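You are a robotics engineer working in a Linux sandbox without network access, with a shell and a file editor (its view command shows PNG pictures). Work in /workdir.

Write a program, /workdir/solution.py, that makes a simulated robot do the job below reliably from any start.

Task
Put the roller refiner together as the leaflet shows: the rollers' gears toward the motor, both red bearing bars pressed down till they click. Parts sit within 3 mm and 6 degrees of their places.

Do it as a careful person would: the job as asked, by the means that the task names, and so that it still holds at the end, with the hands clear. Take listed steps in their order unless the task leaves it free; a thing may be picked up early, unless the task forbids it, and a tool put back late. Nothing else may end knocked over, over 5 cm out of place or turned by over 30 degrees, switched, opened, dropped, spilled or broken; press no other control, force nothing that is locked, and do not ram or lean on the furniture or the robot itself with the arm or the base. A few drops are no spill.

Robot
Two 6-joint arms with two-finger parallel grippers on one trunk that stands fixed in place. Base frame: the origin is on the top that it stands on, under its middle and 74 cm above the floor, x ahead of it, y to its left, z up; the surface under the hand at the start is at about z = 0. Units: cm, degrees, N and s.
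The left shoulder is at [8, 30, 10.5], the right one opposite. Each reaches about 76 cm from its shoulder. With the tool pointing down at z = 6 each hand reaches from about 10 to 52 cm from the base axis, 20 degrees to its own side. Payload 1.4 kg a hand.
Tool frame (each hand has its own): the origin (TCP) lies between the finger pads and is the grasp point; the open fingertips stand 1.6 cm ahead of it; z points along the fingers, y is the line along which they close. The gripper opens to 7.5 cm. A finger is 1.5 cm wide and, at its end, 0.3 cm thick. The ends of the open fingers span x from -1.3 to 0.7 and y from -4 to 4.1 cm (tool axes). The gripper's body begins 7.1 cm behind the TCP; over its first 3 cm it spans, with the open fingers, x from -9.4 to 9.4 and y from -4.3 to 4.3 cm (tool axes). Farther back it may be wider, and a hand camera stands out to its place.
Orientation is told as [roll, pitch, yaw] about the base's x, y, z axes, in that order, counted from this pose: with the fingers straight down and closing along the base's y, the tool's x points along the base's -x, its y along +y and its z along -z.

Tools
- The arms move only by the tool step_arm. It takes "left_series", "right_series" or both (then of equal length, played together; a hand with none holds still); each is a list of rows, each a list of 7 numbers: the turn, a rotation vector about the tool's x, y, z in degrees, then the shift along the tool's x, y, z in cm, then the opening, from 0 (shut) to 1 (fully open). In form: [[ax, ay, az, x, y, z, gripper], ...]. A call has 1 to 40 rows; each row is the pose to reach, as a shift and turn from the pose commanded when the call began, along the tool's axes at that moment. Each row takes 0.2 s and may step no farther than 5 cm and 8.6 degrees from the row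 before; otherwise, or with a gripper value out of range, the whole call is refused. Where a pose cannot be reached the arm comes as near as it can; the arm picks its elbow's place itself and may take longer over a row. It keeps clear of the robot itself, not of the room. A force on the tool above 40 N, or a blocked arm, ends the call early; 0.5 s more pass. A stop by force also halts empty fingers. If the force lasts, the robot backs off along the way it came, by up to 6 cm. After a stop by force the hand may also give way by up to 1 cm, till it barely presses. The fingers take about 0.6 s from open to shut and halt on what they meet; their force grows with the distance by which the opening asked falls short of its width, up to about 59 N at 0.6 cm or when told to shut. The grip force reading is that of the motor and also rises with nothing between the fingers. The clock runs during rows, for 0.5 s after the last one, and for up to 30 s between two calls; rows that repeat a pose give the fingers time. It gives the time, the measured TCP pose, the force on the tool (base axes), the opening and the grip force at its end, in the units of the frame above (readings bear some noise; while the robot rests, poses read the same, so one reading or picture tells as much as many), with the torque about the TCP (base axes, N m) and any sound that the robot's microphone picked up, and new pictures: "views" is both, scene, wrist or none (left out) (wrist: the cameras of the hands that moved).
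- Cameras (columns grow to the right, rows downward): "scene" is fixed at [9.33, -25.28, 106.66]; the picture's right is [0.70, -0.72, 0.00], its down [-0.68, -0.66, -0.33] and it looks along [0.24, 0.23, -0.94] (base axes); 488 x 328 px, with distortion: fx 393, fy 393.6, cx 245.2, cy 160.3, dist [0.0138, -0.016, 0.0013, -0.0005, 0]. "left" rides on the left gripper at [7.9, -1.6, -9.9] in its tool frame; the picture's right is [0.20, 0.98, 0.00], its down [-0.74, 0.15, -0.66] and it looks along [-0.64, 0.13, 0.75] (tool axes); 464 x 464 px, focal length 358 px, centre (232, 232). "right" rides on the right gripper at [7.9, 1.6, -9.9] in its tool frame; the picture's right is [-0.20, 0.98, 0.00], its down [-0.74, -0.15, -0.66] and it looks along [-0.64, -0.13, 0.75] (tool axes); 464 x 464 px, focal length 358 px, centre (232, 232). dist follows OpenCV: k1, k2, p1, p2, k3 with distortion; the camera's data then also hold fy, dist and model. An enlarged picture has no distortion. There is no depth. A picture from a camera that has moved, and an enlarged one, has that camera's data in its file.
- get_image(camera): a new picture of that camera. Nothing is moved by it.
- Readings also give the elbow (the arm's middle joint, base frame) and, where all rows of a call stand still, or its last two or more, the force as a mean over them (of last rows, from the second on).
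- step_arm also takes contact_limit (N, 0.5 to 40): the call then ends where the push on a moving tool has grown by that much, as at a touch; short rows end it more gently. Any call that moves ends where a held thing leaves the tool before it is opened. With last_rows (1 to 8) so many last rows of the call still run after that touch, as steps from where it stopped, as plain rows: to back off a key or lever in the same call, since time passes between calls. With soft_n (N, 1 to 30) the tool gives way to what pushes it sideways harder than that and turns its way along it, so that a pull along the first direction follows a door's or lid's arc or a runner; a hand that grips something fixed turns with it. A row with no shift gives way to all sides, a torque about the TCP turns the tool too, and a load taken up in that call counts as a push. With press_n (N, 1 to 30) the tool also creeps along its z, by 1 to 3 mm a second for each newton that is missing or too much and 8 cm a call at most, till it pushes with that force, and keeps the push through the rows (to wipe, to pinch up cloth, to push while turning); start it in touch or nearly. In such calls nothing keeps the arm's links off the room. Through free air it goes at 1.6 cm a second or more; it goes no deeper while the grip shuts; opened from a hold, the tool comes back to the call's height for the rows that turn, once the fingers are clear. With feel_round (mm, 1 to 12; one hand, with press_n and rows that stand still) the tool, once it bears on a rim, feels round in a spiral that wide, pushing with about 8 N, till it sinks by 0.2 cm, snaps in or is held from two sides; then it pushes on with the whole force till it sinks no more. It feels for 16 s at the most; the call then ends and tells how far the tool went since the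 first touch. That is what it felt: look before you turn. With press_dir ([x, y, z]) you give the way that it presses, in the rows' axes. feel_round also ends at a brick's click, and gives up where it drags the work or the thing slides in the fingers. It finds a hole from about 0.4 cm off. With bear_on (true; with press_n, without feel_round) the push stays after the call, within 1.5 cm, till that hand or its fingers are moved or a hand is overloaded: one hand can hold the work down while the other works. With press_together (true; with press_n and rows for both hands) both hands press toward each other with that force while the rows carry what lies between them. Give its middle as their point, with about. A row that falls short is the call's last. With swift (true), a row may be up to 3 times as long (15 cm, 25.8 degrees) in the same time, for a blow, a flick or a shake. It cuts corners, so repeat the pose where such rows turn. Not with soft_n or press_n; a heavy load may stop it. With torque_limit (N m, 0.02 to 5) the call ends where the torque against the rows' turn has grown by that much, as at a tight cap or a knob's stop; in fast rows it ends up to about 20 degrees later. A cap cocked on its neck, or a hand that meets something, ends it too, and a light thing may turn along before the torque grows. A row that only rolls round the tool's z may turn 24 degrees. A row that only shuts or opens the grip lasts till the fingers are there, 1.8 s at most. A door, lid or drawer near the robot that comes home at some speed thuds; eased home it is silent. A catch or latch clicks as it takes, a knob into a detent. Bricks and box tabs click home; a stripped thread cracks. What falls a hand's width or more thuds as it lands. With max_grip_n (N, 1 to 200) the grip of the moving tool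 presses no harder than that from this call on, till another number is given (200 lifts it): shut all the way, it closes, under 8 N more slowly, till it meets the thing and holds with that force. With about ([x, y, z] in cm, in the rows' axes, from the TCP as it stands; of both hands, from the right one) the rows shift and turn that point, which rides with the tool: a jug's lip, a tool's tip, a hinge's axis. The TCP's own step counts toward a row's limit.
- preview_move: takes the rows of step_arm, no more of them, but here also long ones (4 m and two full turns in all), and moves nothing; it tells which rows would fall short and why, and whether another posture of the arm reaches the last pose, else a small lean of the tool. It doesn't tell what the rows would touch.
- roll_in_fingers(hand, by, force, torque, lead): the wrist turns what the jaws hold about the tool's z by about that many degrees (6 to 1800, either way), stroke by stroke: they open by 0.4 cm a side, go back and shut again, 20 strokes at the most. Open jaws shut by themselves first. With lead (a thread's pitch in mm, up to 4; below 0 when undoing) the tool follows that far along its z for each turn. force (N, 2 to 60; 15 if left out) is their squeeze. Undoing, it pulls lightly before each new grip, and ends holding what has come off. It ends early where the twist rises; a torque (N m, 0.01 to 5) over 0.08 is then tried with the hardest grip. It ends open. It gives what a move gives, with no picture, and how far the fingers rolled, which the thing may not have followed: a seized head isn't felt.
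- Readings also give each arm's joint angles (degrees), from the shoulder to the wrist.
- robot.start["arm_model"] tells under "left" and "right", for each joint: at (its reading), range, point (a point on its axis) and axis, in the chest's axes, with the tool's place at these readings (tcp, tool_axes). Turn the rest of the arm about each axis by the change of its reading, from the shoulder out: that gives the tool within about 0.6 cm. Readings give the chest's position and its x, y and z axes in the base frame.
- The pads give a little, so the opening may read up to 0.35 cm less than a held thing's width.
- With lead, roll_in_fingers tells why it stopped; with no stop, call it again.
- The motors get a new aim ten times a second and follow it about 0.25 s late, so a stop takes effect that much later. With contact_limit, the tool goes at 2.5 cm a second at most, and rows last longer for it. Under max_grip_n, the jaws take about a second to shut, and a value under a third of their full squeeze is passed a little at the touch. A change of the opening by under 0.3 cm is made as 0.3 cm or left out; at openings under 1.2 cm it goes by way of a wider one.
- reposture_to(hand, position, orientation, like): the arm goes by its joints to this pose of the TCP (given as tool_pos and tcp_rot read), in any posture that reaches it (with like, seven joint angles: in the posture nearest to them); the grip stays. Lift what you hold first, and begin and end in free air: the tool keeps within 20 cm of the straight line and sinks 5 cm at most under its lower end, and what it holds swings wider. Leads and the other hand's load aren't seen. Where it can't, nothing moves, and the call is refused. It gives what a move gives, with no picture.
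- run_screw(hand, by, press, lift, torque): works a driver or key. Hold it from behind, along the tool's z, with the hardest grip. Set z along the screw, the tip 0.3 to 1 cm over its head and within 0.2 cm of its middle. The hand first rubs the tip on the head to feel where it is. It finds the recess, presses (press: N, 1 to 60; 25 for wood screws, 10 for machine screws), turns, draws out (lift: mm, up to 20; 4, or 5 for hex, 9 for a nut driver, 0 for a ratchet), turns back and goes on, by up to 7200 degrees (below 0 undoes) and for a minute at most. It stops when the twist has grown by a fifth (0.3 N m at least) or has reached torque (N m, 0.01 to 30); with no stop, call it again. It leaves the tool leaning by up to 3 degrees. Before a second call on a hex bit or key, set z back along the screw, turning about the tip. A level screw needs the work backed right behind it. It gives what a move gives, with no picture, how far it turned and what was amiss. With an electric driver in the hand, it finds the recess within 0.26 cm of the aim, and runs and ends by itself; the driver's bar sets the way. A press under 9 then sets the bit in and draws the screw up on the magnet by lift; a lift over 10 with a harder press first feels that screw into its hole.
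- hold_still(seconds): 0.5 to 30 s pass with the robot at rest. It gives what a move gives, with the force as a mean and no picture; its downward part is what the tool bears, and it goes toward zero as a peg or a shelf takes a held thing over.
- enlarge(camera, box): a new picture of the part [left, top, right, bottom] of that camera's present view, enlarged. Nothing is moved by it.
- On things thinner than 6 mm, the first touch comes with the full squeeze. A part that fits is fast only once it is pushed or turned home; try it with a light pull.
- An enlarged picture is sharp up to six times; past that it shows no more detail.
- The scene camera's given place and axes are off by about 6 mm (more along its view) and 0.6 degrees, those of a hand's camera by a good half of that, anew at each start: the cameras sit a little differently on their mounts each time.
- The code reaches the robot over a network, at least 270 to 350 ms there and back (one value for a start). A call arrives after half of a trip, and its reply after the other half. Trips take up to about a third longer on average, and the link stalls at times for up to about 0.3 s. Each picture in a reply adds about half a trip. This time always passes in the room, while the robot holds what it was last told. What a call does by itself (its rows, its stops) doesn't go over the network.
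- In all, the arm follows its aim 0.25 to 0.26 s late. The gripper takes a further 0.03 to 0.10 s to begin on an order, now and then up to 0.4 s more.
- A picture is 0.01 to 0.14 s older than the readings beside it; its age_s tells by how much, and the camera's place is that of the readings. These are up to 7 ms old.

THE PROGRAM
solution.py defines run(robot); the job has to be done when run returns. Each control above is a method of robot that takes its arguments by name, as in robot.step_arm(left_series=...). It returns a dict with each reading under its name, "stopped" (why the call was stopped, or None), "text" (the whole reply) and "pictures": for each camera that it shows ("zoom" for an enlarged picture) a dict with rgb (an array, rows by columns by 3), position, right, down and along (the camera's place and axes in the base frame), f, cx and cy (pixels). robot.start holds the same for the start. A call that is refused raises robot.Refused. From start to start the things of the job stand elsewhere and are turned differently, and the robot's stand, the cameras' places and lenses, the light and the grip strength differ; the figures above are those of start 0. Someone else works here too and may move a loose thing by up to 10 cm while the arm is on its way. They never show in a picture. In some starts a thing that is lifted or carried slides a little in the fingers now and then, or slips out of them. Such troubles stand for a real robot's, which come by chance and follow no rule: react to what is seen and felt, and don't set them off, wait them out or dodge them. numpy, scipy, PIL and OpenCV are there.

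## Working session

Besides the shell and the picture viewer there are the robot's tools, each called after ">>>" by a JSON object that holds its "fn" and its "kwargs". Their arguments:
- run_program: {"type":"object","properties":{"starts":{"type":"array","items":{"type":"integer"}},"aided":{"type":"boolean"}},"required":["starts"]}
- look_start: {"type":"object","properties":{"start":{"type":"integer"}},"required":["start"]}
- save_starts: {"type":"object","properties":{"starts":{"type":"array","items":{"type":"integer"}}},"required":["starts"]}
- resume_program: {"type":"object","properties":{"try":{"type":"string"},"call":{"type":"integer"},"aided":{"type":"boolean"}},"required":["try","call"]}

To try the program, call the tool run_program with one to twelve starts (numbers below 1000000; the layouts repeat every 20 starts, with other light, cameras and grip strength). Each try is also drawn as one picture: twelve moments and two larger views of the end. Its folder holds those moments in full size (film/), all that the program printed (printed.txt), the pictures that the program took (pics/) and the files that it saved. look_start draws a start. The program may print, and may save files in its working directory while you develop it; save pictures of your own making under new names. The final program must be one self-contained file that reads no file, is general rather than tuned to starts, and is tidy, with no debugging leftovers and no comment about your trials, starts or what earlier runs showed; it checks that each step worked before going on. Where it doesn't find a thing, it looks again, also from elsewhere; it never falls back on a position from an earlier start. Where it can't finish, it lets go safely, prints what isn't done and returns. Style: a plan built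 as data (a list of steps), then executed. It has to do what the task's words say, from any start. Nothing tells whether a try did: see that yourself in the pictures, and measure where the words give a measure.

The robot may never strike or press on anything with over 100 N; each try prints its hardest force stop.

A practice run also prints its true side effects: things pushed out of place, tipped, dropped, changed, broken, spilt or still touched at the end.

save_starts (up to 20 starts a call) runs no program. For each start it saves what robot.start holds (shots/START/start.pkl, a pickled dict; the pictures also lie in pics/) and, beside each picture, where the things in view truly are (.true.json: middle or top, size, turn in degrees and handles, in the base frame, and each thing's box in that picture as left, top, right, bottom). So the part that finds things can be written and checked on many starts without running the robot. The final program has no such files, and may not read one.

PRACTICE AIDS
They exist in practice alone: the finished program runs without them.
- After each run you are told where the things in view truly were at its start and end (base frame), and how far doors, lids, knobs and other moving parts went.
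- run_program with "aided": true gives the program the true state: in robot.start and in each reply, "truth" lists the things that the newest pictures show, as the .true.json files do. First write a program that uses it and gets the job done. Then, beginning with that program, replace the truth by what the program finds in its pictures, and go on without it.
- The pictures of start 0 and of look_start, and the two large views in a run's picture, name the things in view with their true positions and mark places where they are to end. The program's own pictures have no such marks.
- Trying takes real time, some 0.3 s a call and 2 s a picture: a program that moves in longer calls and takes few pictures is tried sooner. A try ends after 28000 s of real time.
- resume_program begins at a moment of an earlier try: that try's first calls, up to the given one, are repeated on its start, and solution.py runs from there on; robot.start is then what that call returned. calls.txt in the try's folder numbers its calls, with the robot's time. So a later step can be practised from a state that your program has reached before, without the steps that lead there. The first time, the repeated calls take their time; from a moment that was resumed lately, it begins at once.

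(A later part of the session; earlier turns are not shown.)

>>> {"fn": "run_program", "kwargs": {"starts": [200,204,210,215,218,207,205,216,203,212], "aided": true}}

```text
start 200: the program ran to its end; ended at 1164 s after 504 calls; force stops 0; side effects: none; picture: runs/028_start200/film.png
truly, at the start (base frame, cm): drip pan middle [30.3, 23.0, 1.7], turned -90.0 degrees; refiner roller middle [42.6, 16.0, 4.0], turned -90.0 degrees; refiner roller middle [42.6, 23.0, 4.0], turned -90.0 degrees; refiner roller middle [42.6, 30.0, 4.0], turned -90.0 degrees; feed hopper middle [45.2, -21.7, 3.0], turned -66.0 degrees; take-off chute middle [49.5, -39.2, 1.7], turned 82.0 degrees; bearing bar middle [36.3, -25.3, 1.5], turned -99.0 degrees; bearing bar middle [15.2, -9.2, 0.6], turned -123.0 degrees; roller refiner middle [38.1, -2.1, 6.2], turned -90.0 degrees; roller kit board middle [37.5, -2.5, 2.2], turned -90.0 degrees; refiner leaflet middle [65.5, 1.2, 13.3], turned -93.0 degrees
truly, at the end (base frame, cm): drip pan middle [35.0, -1.4, 3.1], turned -90.0 degrees; refiner roller middle [35.1, -5.5, 6.5], turned -90.0 degrees; refiner roller middle [35.2, 2.6, 6.5], turned -90.0 degrees; refiner roller middle [35.2, -1.6, 6.5], turned -90.0 degrees; feed hopper middle [35.0, 0.5, 10.8], turned -90.0 degrees; take-off chute middle [35.0, -10.9, 6.2], turned -90.0 degrees; bearing bar middle [30.6, -1.5, 8.6], turned 90.0 degrees; bearing bar middle [39.4, -1.5, 8.6], turned 90.0 degrees
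Step: look over the table
Step: set the pan between the walls
Step: lay a roller into the slots on the chute's side
Step: lay a roller into the middle slots
Step: lay a roller into the last slots
Step: set a bar on the motor's wall
Step: press that bar till it clicks
Step: set a bar on the front wall
Step: press that bar till it clicks
Step: set the hopper on the tall pins
Step: set the chute on the low pins
Step: take the hands away
The refiner is put together.
calls 505 pics 156 real 1438 cpu 158

start 204: the program ran to its end; ended at 1290 s after 550 calls; force stops 0; side effects: none; picture: runs/028_start204/film.png
truly, at the start (base frame, cm): drip pan middle [21.5, 21.8, 1.4], turned 98.0 degrees; refiner roller middle [42.6, 16.0, 4.0], turned -90.0 degrees; refiner roller middle [42.6, 23.0, 4.0], turned -90.0 degrees; refiner roller middle [42.6, 30.0, 4.0], turned -90.0 degrees; feed hopper middle [47.0, -21.4, 3.0], turned 16.0 degrees; take-off chute middle [41.2, -36.6, 2.7], turned -56.0 degrees; bearing bar middle [32.5, -26.5, 2.4], turned -90.0 degrees; bearing bar middle [22.6, -26.0, 1.2], turned 101.0 degrees; roller refiner middle [38.1, -2.1, 6.2], turned -90.0 degrees; roller kit board middle [37.5, -2.5, 2.2], turned -90.0 degrees; refiner leaflet middle [68.0, -8.2, 13.3], turned -88.0 degrees
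truly, at the end (base frame, cm): drip pan middle [35.1, -1.4, 3.1], turned 90.0 degrees; refiner roller middle [35.2, -5.6, 6.5], turned -90.0 degrees; refiner roller middle [35.2, 2.5, 6.5], turned -90.0 degrees; refiner roller middle [35.3, -1.4, 6.5], turned -90.0 degrees; feed hopper middle [35.0, 0.5, 10.8], turned 90.0 degrees; take-off chute middle [35.0, -10.9, 6.2], turned -90.0 degrees; bearing bar middle [39.4, -1.5, 8.6], turned -90.0 degrees; bearing bar middle [30.6, -1.5, 8.6], turned 91.0 degrees
Step: look over the table
Step: set the pan between the walls
  setback: the fingers didn't close on the pan as they should
  setback: the pan isn't where it was
Step: lay a roller into the slots on the chute's side
Step: lay a roller into the middle slots
Step: lay a roller into the last slots
Step: set a bar on the motor's wall
Step: press that bar till it clicks
Step: set a bar on the front wall
Step: press that bar till it clicks
Step: set the hopper on the tall pins
Step: set the chute on the low pins
  setback: the chute isn't where it was
Step: take the hands away
The refiner is put together.
calls 551 pics 160 real 1574 cpu 177

start 210: the program ran to its end; ended at 1145 s after 496 calls; force stops 0; side effects: none; picture: runs/028_start210/film.png
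truly, at the start (base frame, cm): drip pan middle [19.2, 14.6, 1.3], turned -103.0 degrees; refiner roller middle [42.6, 16.0, 4.0], turned -90.0 degrees; refiner roller middle [42.6, 23.0, 4.0], turned -90.0 degrees; refiner roller middle [42.6, 30.0, 4.0], turned -90.0 degrees; feed hopper middle [38.9, -17.8, 3.0], turned 96.0 degrees; take-off chute middle [42.3, -39.4, 1.7], turned -117.0 degrees; bearing bar middle [41.2, -28.3, 1.5], turned 2.0 degrees; bearing bar middle [17.4, -17.0, 0.6], turned -41.0 degrees; roller refiner middle [38.1, -2.1, 6.2], turned -90.0 degrees; roller kit board middle [37.5, -2.5, 2.2], turned -90.0 degrees; refiner leaflet middle [65.3, -5.2, 13.3], turned -92.0 degrees
truly, at the end (base frame, cm): drip pan middle [35.1, -1.5, 3.1], turned -90.0 degrees; refiner roller middle [35.2, -5.6, 6.5], turned -90.0 degrees; refiner roller middle [35.2, -1.6, 6.5], turned -90.0 degrees; refiner roller middle [35.3, 2.6, 6.5], turned -90.0 degrees; feed hopper middle [35.0, 0.5, 10.8], turned 90.0 degrees; take-off chute middle [35.0, -10.9, 6.2], turned -90.0 degrees; bearing bar middle [39.4, -1.5, 8.6], turned -90.0 degrees; bearing bar middle [30.6, -1.5, 8.6], turned -90.0 degrees
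Step: look over the table
Step: set the pan between the walls
Step: lay a roller into the slots on the chute's side
Step: lay a roller into the middle slots
Step: lay a roller into the last slots
Step: set a bar on the motor's wall
Step: press that bar till it clicks
Step: set a bar on the front wall
Step: press that bar till it clicks
Step: set the hopper on the tall pins
Step: set the chute on the low pins
Step: take the hands away
The refiner is put together.
calls 497 pics 152 real 1461 cpu 153

start 215: the program ran to its end; ended at 1292 s after 527 calls; force stops 0; side effects: none; picture: runs/028_start215/film.png
truly, at the start (base frame, cm): drip pan middle [20.3, 23.0, 1.7], turned -90.0 degrees; refiner roller middle [32.6, 16.0, 4.0], turned -90.0 degrees; refiner roller middle [32.6, 23.0, 4.0], turned -90.0 degrees; refiner roller middle [32.6, 30.0, 4.0], turned -90.0 degrees; feed hopper middle [28.4, -19.2, 3.0], turned -104.0 degrees; take-off chute middle [33.5, -33.8, 3.6], turned -90.0 degrees; bearing bar middle [24.4, -35.7, 1.5], turned 62.0 degrees; bearing bar middle [4.4, -13.8, 0.6], turned -32.0 degrees; refiner leaflet middle [56.5, -7.3, 13.3], turned -97.0 degrees; roller refiner middle [28.1, -2.1, 6.2], turned -90.0 degrees; roller kit board middle [27.5, -2.5, 2.2], turned -90.0 degrees
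truly, at the end (base frame, cm): drip pan middle [25.2, -1.4, 3.1], turned 89.0 degrees; refiner roller middle [25.2, -5.6, 6.5], turned -90.0 degrees; refiner roller middle [25.2, 2.6, 6.5], turned -90.0 degrees; refiner roller middle [25.2, -1.6, 6.5], turned -90.0 degrees; feed hopper middle [25.0, 0.6, 10.8], turned -90.0 degrees; take-off chute middle [25.0, -10.9, 6.2], turned -90.0 degrees; bearing bar middle [29.4, -1.5, 8.6], turned 90.0 degrees; bearing bar middle [20.6, -1.5, 8.6], turned 90.0 degrees
Step: look over the table
Step: set the pan between the walls
Step: lay a roller into the slots on the chute's side
Step: lay a roller into the middle slots
Step: lay a roller into the last slots
Step: set a bar on the motor's wall
Step: press that bar till it clicks
Step: set a bar on the front wall
  setback: the right arm finds no free way
  setback: the left arm was stopped: out of reach
Step: press that bar till it clicks
Step: set the hopper on the tall pins
Step: set the chute on the low pins
Step: take the hands away
The refiner is put together.
calls 528 pics 159 real 1718 cpu 249

start 218: the program ran to its end; ended at 1185 s after 510 calls; force stops 0; side effects: none; picture: runs/028_start218/film.png
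truly, at the start (base frame, cm): drip pan middle [22.3, 27.7, 1.7], turned -113.0 degrees; refiner roller middle [37.6, 21.0, 4.0], turned -90.0 degrees; refiner roller middle [37.6, 28.0, 4.0], turned -90.0 degrees; refiner roller middle [37.6, 35.0, 4.0], turned -90.0 degrees; feed hopper middle [40.5, -17.4, 3.0], turned 82.0 degrees; take-off chute middle [40.6, -32.4, 1.8], turned -110.0 degrees; bearing bar middle [27.5, -21.5, 2.4], turned -90.0 degrees; bearing bar middle [7.9, -12.7, 0.6], turned 123.0 degrees; roller refiner middle [33.1, 2.9, 6.2], turned -90.0 degrees; roller kit board middle [32.5, 2.5, 2.2], turned -90.0 degrees; refiner leaflet middle [59.2, -0.5, 13.3], turned -87.0 degrees
truly, at the end (base frame, cm): drip pan middle [29.9, 3.4, 3.1], turned -90.0 degrees; refiner roller middle [30.2, 3.4, 6.5], turned -90.0 degrees; refiner roller middle [30.2, 7.6, 6.5], turned -90.0 degrees; refiner roller middle [30.1, -0.6, 6.5], turned -90.0 degrees; feed hopper middle [30.0, 5.5, 10.8], turned 90.0 degrees; take-off chute middle [30.0, -5.9, 6.2], turned -90.0 degrees; bearing bar middle [34.4, 3.5, 8.6], turned -90.0 degrees; bearing bar middle [25.6, 3.5, 8.6], turned 90.0 degrees
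Step: look over the table
Step: set the pan between the walls
Step: lay a roller into the slots on the chute's side
Step: lay a roller into the middle slots
Step: lay a roller into the last slots
Step: set a bar on the motor's wall
Step: press that bar till it clicks
Step: set a bar on the front wall
  setback: the right arm finds no free way
Step: press that bar till it clicks
Step: set the hopper on the tall pins
Step: set the chute on the low pins
Step: take the hands away
The refiner is put together.
calls 511 pics 156 real 1494 cpu 188

start 207: the program ran to its end; ended at 1064 s after 471 calls; force stops 0; side effects: none; picture: runs/028_start207/film.png
truly, at the start (base frame, cm): drip pan middle [19.5, 17.5, 1.4], turned -30.0 degrees; refiner roller middle [42.6, 16.0, 4.0], turned -90.0 degrees; refiner roller middle [42.6, 23.0, 4.0], turned -90.0 degrees; refiner roller middle [42.6, 30.0, 4.0], turned -90.0 degrees; feed hopper middle [39.8, -20.9, 3.0], turned -14.0 degrees; take-off chute middle [49.3, -40.9, 1.6], turned -25.0 degrees; bearing bar middle [32.5, -26.5, 2.4], turned -90.0 degrees; bearing bar middle [29.4, -37.1, 1.5], turned -17.0 degrees; roller refiner middle [38.1, -2.1, 6.2], turned -90.0 degrees; roller kit board middle [37.5, -2.5, 2.2], turned -90.0 degrees; refiner leaflet middle [65.3, -0.9, 13.3], turned -89.0 degrees
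truly, at the end (base frame, cm): drip pan middle [34.9, -1.6, 3.1], turned 90.0 degrees; refiner roller middle [35.3, -5.6, 6.5], turned -90.0 degrees; refiner roller middle [35.3, -1.6, 6.5], turned -90.0 degrees; refiner roller middle [35.2, 2.5, 6.5], turned -90.0 degrees; feed hopper middle [35.0, 0.6, 10.8], turned -90.0 degrees; take-off chute middle [35.0, -10.9, 6.2], turned -90.0 degrees; bearing bar middle [39.4, -1.5, 8.6], turned -90.0 degrees; bearing bar middle [30.6, -1.5, 8.6], turned 90.0 degrees
Step: look over the table
Step: set the pan between the walls
Step: lay a roller into the slots on the chute's side
Step: lay a roller into the middle slots
Step: lay a roller into the last slots
Step: set a bar on the motor's wall
Step: press that bar till it clicks
Step: set a bar on the front wall
Step: press that bar till it clicks
Step: set the hopper on the tall pins
Step: set the chute on the low pins
Step: take the hands away
The refiner is put together.
calls 472 pics 147 real 1349 cpu 149

start 205: the program ran to its end; ended at 1188 s after 491 calls; force stops 0; side effects: none; picture: runs/028_start205/film.png
truly, at the start (base frame, cm): drip pan middle [24.5, 26.7, 1.7], turned -118.0 degrees; refiner roller middle [42.6, 21.0, 4.0], turned -90.0 degrees; refiner roller middle [42.6, 28.0, 4.0], turned -90.0 degrees; refiner roller middle [42.6, 35.0, 4.0], turned -90.0 degrees; feed hopper middle [43.5, -16.5, 3.0], turned -90.0 degrees; take-off chute middle [52.2, -34.0, 1.5], turned -137.0 degrees; bearing bar middle [48.9, -22.6, 1.5], turned 5.0 degrees; bearing bar middle [12.5, -12.4, 0.6], turned 136.0 degrees; roller refiner middle [38.1, 2.9, 6.2], turned -90.0 degrees; roller kit board middle [37.5, 2.5, 2.2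], turned -90.0 degrees; refiner leaflet middle [66.3, 8.7, 13.3], turned -88.0 degrees
truly, at the end (base frame, cm): drip pan middle [35.1, 3.4, 3.1], turned -90.0 degrees; refiner roller middle [35.1, 3.5, 6.5], turned -90.0 degrees; refiner roller middle [35.1, -0.7, 6.5], turned -90.0 degrees; refiner roller middle [35.3, 7.6, 6.5], turned -90.0 degrees; feed hopper middle [35.1, 5.6, 10.8], turned -90.0 degrees; take-off chute middle [35.0, -5.9, 6.2], turned -90.0 degrees; bearing bar middle [30.6, 3.5, 8.6], turned 90.0 degrees; bearing bar middle [39.4, 3.5, 8.6], turned 90.0 degrees
Step: look over the table
Step: set the pan between the walls
Step: lay a roller into the slots on the chute's side
Step: lay a roller into the middle slots
Step: lay a roller into the last slots
Step: set a bar on the motor's wall
Step: press that bar till it clicks
Step: set a bar on the front wall
Step: press that bar till it clicks
Step: set the hopper on the tall pins
Step: set the chute on the low pins
Step: take the hands away
The refiner is put together.
calls 492 pics 147 real 1530 cpu 150

start 216: the program ran to its end; ended at 1145 s after 521 calls; force stops 0; side effects: none; picture: runs/028_start216/film.png
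truly, at the start (base frame, cm): drip pan middle [16.6, 7.3, 0.8], turned -66.0 degrees; refiner roller middle [42.6, 6.0, 4.0], turned -90.0 degrees; refiner roller middle [42.6, 13.0, 4.0], turned -90.0 degrees; refiner roller middle [42.6, 20.0, 4.0], turned -90.0 degrees; feed hopper middle [48.6, -31.9, 3.0], turned 144.0 degrees; take-off chute middle [45.8, -49.9, 1.7], turned 103.0 degrees; bearing bar middle [32.5, -36.5, 2.4], turned -90.0 degrees; bearing bar middle [18.8, -21.5, 1.1], turned -172.0 degrees; roller refiner middle [38.1, -12.1, 6.2], turned -90.0 degrees; roller kit board middle [37.5, -12.5, 2.2], turned -90.0 degrees; refiner leaflet middle [65.1, -0.5, 13.3], turned -85.0 degrees
truly, at the end (base frame, cm): drip pan middle [35.1, -11.4, 3.1], turned -90.0 degrees; refiner roller middle [35.2, -15.6, 6.5], turned -90.0 degrees; refiner roller middle [35.2, -11.6, 6.5], turned -90.0 degrees; refiner roller middle [35.1, -7.4, 6.5], turned -90.0 degrees; feed hopper middle [35.0, -9.5, 10.8], turned 90.0 degrees; take-off chute middle [35.0, -21.0, 6.2], turned -90.0 degrees; bearing bar middle [39.4, -11.5, 8.6], turned 90.0 degrees; bearing bar middle [30.6, -11.5, 8.6], turned -90.0 degrees; roller refiner middle [38.1, -12.1, 6.2], turned -90.0 degrees; roller kit board middle [37.5, -12.5, 2.2], turned -90.0 degrees
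Step: look over the table
Step: set the pan between the walls
Step: lay a roller into the slots on the chute's side
Step: lay a roller into the middle slots
Step: lay a roller into the last slots
Step: set a bar on the motor's wall
Step: press that bar till it clicks
Step: set a bar on the front wall
Step: press that bar till it clicks
Step: set the hopper on the tall pins
Step: set the chute on the low pins
Step: take the hands away
The refiner is put together.
calls 522 pics 169 real 1467 cpu 169

start 203: the program ran to its end; ended at 1248 s after 542 calls; force stops 0; side effects: none; picture: runs/028_start203/film.png
truly, at the start (base frame, cm): drip pan middle [20.2, 18.4, 1.5], turned -25.0 degrees; refiner roller middle [42.6, 16.0, 4.0], turned -90.0 degrees; refiner roller middle [42.6, 23.0, 4.0], turned -90.0 degrees; refiner roller middle [42.6, 30.0, 4.0], turned -90.0 degrees; feed hopper middle [42.3, -23.6, 3.0], turned -26.0 degrees; take-off chute middle [46.2, -37.6, 2.6], turned -75.0 degrees; bearing bar middle [34.7, -34.2, 1.5], turned -117.0 degrees; bearing bar middle [15.2, -10.9, 0.6], turned -97.0 degrees; roller refiner middle [38.1, -2.1, 6.2], turned -90.0 degrees; roller kit board middle [37.5, -2.5, 2.2], turned -90.0 degrees; refiner leaflet middle [66.7, -9.5, 13.3], turned -97.0 degrees
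truly, at the end (base frame, cm): drip pan middle [34.9, -1.5, 3.1], turned 90.0 degrees; refiner roller middle [35.1, 2.6, 6.5], turned -90.0 degrees; refiner roller middle [35.1, -5.6, 6.5], turned -90.0 degrees; refiner roller middle [35.3, -1.6, 6.5], turned -90.0 degrees; feed hopper middle [35.0, 0.6, 10.8], turned -90.0 degrees; take-off chute middle [35.0, -10.9, 6.2], turned -90.0 degrees; bearing bar middle [30.6, -1.5, 8.6], turned 90.0 degrees; bearing bar middle [39.4, -1.5, 8.6], turned 90.0 degrees
Step: look over the table
Step: set the pan between the walls
Step: lay a roller into the slots on the chute's side
Step: lay a roller into the middle slots
Step: lay a roller into the last slots
Step: set a bar on the motor's wall
Step: press that bar till it clicks
Step: set a bar on the front wall
Step: press that bar till it clicks
Step: set the hopper on the tall pins
Step: set the chute on the low pins
Step: take the hands away
The refiner is put together.
calls 543 pics 159 real 1530 cpu 163

start 212: the program ran to its end; ended at 1141 s after 486 calls; force stops 0; side effects: none; picture: runs/028_start212/film.png
truly, at the start (base frame, cm): drip pan middle [25.8, 20.4, 1.7], turned -19.0 degrees; refiner roller middle [42.6, 16.0, 4.0], turned -90.0 degrees; refiner roller middle [42.6, 23.0, 4.0], turned -90.0 degrees; refiner roller middle [42.6, 30.0, 4.0], turned -90.0 degrees; feed hopper middle [45.3, -22.2, 3.0], turned 10.0 degrees; take-off chute middle [39.3, -41.4, 1.5], turned 49.0 degrees; bearing bar middle [32.5, -26.5, 2.4], turned -90.0 degrees; bearing bar middle [23.8, -33.4, 1.5], turned 92.0 degrees; roller refiner middle [38.1, -2.1, 6.2], turned -90.0 degrees; roller kit board middle [37.5, -2.5, 2.2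], turned -90.0 degrees; refiner leaflet middle [64.9, -12.8, 13.3], turned -94.0 degrees
truly, at the end (base frame, cm): drip pan middle [34.9, -1.5, 3.1], turned -90.0 degrees; refiner roller middle [35.2, -5.6, 6.5], turned -90.0 degrees; refiner roller middle [35.1, -1.5, 6.5], turned -90.0 degrees; refiner roller middle [35.2, 2.6, 6.5], turned -90.0 degrees; feed hopper middle [35.0, 0.6, 10.8], turned 90.0 degrees; take-off chute middle [35.0, -10.9, 6.2], turned -90.0 degrees; bearing bar middle [39.4, -1.5, 8.6], turned -90.0 degrees; bearing bar middle [30.6, -1.5, 8.6], turned 90.0 degrees
Step: look over the table
Step: set the pan between the walls
  setback: the fingers didn't close on the pan as they should
Step: lay a roller into the slots on the chute's side
Step: lay a roller into the middle slots
Step: lay a roller into the last slots
Step: set a bar on the motor's wall
Step: press that bar till it clicks
Step: set a bar on the front wall
Step: press that bar till it clicks
Step: set the hopper on the tall pins
Step: set the chute on the low pins
Step: take the hands away
The refiner is put together.
calls 487 pics 151 real 1484 cpu 147
```

```bash
cd /workdir && cp -r dev/src dev/src_ctx10a && ls dev/src && wc -l dev/src/*
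```

```text
10_geometry.py
20_models.py
30_arm.py
40_vision.py
50_calibration.py
55_parts.py
60_cell.py
65_survey.py
70_planner.py
80_skills.py
90_plan.py
  221 dev/src/10_geometry.py
  142 dev/src/20_models.py
  225 dev/src/30_arm.py
  309 dev/src/40_vision.py
   78 dev/src/50_calibration.py
  153 dev/src/55_parts.py
  256 dev/src/60_cell.py
  192 dev/src/65_survey.py
  186 dev/src/70_planner.py
  289 dev/src/80_skills.py
   51 dev/src/90_plan.py
 2102 total
```

```bash
cd /workdir && ./tr 028_start204 "" 170 | grep -v "sight REF" | head -80
```

```text
[74] ## Step: set the pan between the walls
[74] plan_pick 6.5 right g6 open 2.5 part [21.82 22.01 0.61] 0.5s
[75] travel left to [25.74 43.57 26.72] qerr [-0.42 0.07 0.87 0.36 -0.04 0.45] 0.0s
[76] travel right to [18.56 13.71 9.87] qerr [-0.33 -0.92 0.27 0.09 -0.66 -0.35] 0.0s
[77] fit#47 part PAN s 0.38/0.25 w 9.4 moved [0.6 -0.06 0.27] [2.9 -1.2 1.1]
[79] r settle2 5.81 to [21.55 13.42 5.38] err [-0.06 -0.19 -0.27] 0.73deg F [0. -1. -1.] sag [0.01 -0.23 -0.11 -0.25 0.1 0.11]
[80] fit#48 part PAN s 0.20/0.08 w 4.5 moved [0.04 -0.01 -0.05] [0.2 -0.1 0.2]
[82] r settle2 0.29 to [21.62 13.4 5.3] err [0.08 -0.01 0.03] 0.06deg F [-0. 1. -1.] sag [0.1 -0.18 -0.12 -0.19 0.11 0.2]
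[83] r approach1 2.59 to [22.9 13.54 3.04] err [0.04 0.14 0.32] 0.76deg F [-1. -1. 2.]
[84] set_jaws right 0.00 -> 0.00 0.0s
[85] fit#49 refit PAN s 0.03/0.01 w -2.2 moved [0.04 -0. 0.07] [-0. 0.1 0.]
[85] at [-12.9 23.53 0.73] yaw -82.5 up [0.2 9.2] true [-18.2 27.7 -0.1] yaw 187 tilt 0 inhand [0.3 8.44 1.64]
[86] set_jaws right 2.50 -> 2.51 0.0s
[86] ## setback: the fingers didn't close on the pan as they should
[90] r approach1 8.42 to [18.6 13.52 10.38] err [-0.01 -0.08 -0.1] 0.35deg F [-0. -9. -3.]
[91] plan_pick 9.1 right g6 open 2.5 part [22.48 21.99 0.84] 0.6s
[92] travel right to [19.2 13.12 9.56] qerr [0.03 1.1 -0.88 0.84 -0.48 0.18] 0.0s
[93] fit#50 part PAN s 0.16/0.00 w 0.2 moved [-0.84 -1.49 -1.83] [-1.2 4. -9.5]
[93] ## setback: the pan isn't where it was
[97] r approach1 0.15 to [19.04 13.15 9.1] err [-0.09 -0.11 -0.08] 0.15deg F [-0. 0. -0.]
[99] travel right to [25.68 -42.8 26.05] qerr [0.44 0.1 0.09 -0.09 0.28 0.34] 0.2s
[100] travel left to [28.07 35.21 14.31] qerr [-0.13 -0.32 -0.5 -0.35 -0.65 0.24] 0.0s
[102] travel left to [25.28 18.61 18.11] qerr [0.09 0.56 0.32 -0.19 0.26 -0.12] 0.0s
[104] travel left to [22.47 10.65 20.78] qerr [0.41 -0.27 0.49 0.24 -0.21 -0.06] 0.0s
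[105] fit#51 recognise PAN s 0.13/0.07 w 0.7 moved [2.31 -2.69 -1.33] [-7.6 2.6 -85.6]
[105] fit#52 recognise PAN s 0.31/0.13 w 9.4 moved [-0.21 1.17 -0.75] [-3.2 7.7 3.3]
[105] fit#53 recognise PAN s 0.32/0.17 w 8.5 moved [-0.08 0.11 0.15] [-1. 7. 1.]
[105] fit#54 recognise PAN s 0.14/0.09 w 0.0 moved [0.98 1.3 2.85] [1.9 16. 76.6]
[105] fit#55 recognise PAN s 0.12/0.06 w 0.6 moved [0.47 -0.18 -1.53] [0.5 6.3 -6.]
[105] fit#56 recognise PAN s 0.17/0.01 w 1.0 moved [-0.5 1.06 0.76] [-3.1 11.4 -4.3]
[105] fit#57 recognise PAN s 0.15/0.02 w 1.6 moved [-4.3 -2.82 1.29] [-11.6 16.2 -79.4]
[105] fit#58 recognise PAN s 0.11/0.03 w 0.4 moved [0.55 -0.33 1.74] [12.9 9.5 0.5]
[105] fit#59 recognise PAN s 0.18/0.13 w 3.4 moved [0.07 -1.85 -0.13] [-2.5 17.9 -163.6]
[105] fit#60 recognise PAN s 0.14/0.02 w 0.9 moved [-0.07 -0.12 0.45] [0.7 0.8 -2.7]
[106] travel left to [19. 24.3 14.22] qerr [0.01 0.04 -0.12 -0.25 0.39 -0.18] 0.0s
[108] travel left to [21.73 30.74 11.43] qerr [-0.42 0.24 -0.31 -0.29 -0.48 -0.68] 4.8s
[109] fit#61 recognise PAN s 0.24/0.20 w 8.1 moved [0.01 0.35 -0.68] [0.1 -0.6 1.5]
[109] spot pan [16.52 26.26 -0.09] 13.7s
[109] plan_pick 12.6 left g25 open 2.5 part [16.52 26.26 -0.09] 3.3s
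[110] travel left to [14.27 17.55 8.24] qerr [1.13 -0.22 -0.27 -0.25 0.73 1.15] 0.2s
[111] fit#62 part PAN s 0.32/0.21 w 7.2 moved [0.57 -0.01 0.28] [1.3 -0.6 -0.4]
[113] l settle2 5.14 to [17.52 17.77 4.31] err [-0.01 0.07 -0.16] 0.34deg F [1. 1. -1.] sag [-0.09 -0.28 -0.18 0.16 -0.02 0.07]
[114] fit#63 part PAN s 0.34/0.29 w 11.1 moved [-0.06 -0.04 0.03] [-0. 0.4 -0.2]
[116] l settle2 0.23 to [17.45 17.73 4.34] err [0.03 0.02 0.17] 0.21deg F [-1. -0. -1.] sag [-0.16 0.08 -0.02 -0.11 0.02 -0.08]
[117] l approach1 2.72 to [18.93 17.93 2.21] err [-0.01 -0.06 -0.06] 0.41deg F [-1. -0. 1.]
[118] set_jaws left 0.00 -> 0.21 0.0s
[119] fit#64 refit PAN s 0.38/0.34 w 8.9 moved [-0.1 -0.09 -0.16] [-0.3 0.3 0.2]
[119] at [-18.09 27.61 0.09] yaw -83.2 up [-0.7 -0.] true [-18.1 27.6 -0.1] yaw 187 tilt 0 inhand [1.59 8.37 0.56]
[120] l approach1 7.72 to [18.99 17.94 9.83] err [0.01 0.07 0.12] 0.32deg F [1. 2. -4.]
[121] fit#65 refit PAN s 0.39/0.38 w 9.1 moved [0.04 0. -0.02] [-0.2 0.1 -0.2]
[121] at [-18.01 27.72 7.88] yaw -83.5 up [-0.2 0.] true [-18.1 27.7 7.7] yaw 186 tilt 0 inhand [1.57 8.37 0.6]
[122] travel left to [36.2 -9.78 14.62] qerr [-0.4 -0.28 -0.42 0.18 -0.21 -0.46] 0.0s
[124] l settle2 0.55 to [36.2 -9.78 14.62] err [-0.14 -0.2 0.06] 0.35deg F [2. -4. 1.] sag [0.07 0.03 0.15 -0.04 0.01 -0.13]
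[125] travel right to [43.87 -22.05 16.19] qerr [-0.37 -0.68 0.51 -0.42 0.49 -0.31] 0.0s
[125] watch 1 camera [15.56 -25.44 25.9] own [-11.01 -10.05 17.29] 0.9s
[127] fit#68 gauge PAN s 0.40/0.41 w 11.9 moved [-0.08 -0.05 -0.12] [0.8 0.4 -0.2]
[127] at [-0.17 -0.25 12.31] yaw -90.5 up [-0.6 -0.3] true [-0.2 -0.2 12.3] yaw 180 tilt 0
[127] fit#69 gauge PAN s 0.40/0.41 w 11.9 moved [-0. 0. -0.] [0. -0. 0.]
[127] at [-0.17 -0.25 12.31] yaw -90.5 up [-0.6 -0.3] true [-0.2 -0.2 12.3] yaw 180 tilt 0
[130] l settle3 0.40 to [36.29 -9.71 14.86] err [-0.01 0. -0.03] 0.13deg F [-3. 5. -4.] sag [-0.02 0.05 0.17 -0.24 -0.02 -0.]
[131] l approach1 0.97 to [36.29 -9.71 13.86] err [0.14 0.06 -0.33] 0.34deg F [-1. 1. -2.]
[132] l approach1 0.68 to [36.29 -9.71 12.87] err [0.06 -0.05 -0.36] 0.27deg F [2. -5. 0.]
[133] l approach1 0.64 to [36.29 -9.71 11.87] err [0.03 -0. -0.36] 0.27deg F [2. -4. 0.]
[135] fit#72 gauge PAN s 0.43/0.42 w 13.2 moved [-0.06 0.02 -0.09] [-0.7 -0.1 -0.2]
[135] at [-0.02 0.03 8.98] yaw -90.3 up [0.4 0.1] true [0. 0. 9.] yaw 180 tilt 0
[140] l settle5 0.36 to [36.39 -9.75 11.86] err [0.02 -0.02 -0.03] 0.24deg F [4. -7. 2.] sag [-0.09 -0.03 0.13 -0.06 -0.07 -0.06]
[141] l approach1 1.02 to [36.39 -9.75 10.81] err [-0.09 -0.02 -0.17] 0.38deg F [3. -5. 1.]
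[142] l approach1 0.88 to [36.39 -9.75 9.76] err [-0.08 -0.01 -0.15] 0.38deg F [4. -7. 1.]
[143] l approach1 0.90 to [36.39 -9.75 8.71] err [-0.05 -0.03 -0.07] 0.33deg F [1. -3. 0.]
[144] l approach1 0.98 to [36.39 -9.75 7.66] err [-0.05 -0. -0.38] 0.33deg F [1. -3. -1.]
[145] l approach1 0.67 to [36.39 -9.75 6.61] err [-0.02 0.06 -0.3] 0.37deg F [1. -4. 0.]
[146] l approach1 0.75 to [36.39 -9.75 5.56] err [-0.1 -0.04 0.01] 0.28deg F [1. -4. 1.]
[148] fit#75 gauge PAN s 0.38/0.32 w 6.0 moved [0.05 0.03 0.04] [-0.5 0.1 0.5]
[148] at [-0.03 0. 3.18] yaw -89.6 up [0.2 -0.2] true [0. 0.1 3.2] yaw 180 tilt 0
[148] fit#76 gauge PAN s 0.37/0.30 w 5.8 moved [-0. -0. 0.] [-0.1 0.1 0.1]
[148] at [-0.03 -0. 3.18] yaw -89.5 up [0.3 -0.3] true [0. 0.1 3.2] yaw 180 tilt 0
[149] l approach1 0.76 to [36.26 -9.8 4.8] err [-0.11 0.05 -0.11] 0.20deg F [0. -0. -0.]
[150] l approach1 0.55 to [36.26 -9.8 4.15] err [-0.06 0.01 0.39] 0.12deg F [0. -2. 3.]
[152] fit#79 gauge PAN s 0.42/0.35 w 5.6 moved [-0. 0.06 0.07] [0.2 -0.4 -0.1]
[152] at [-0.05 0.06 2.26] yaw -90.2 up [-0.2 0.5] true [0.1 0.1 2.3] yaw 180 tilt 0
```

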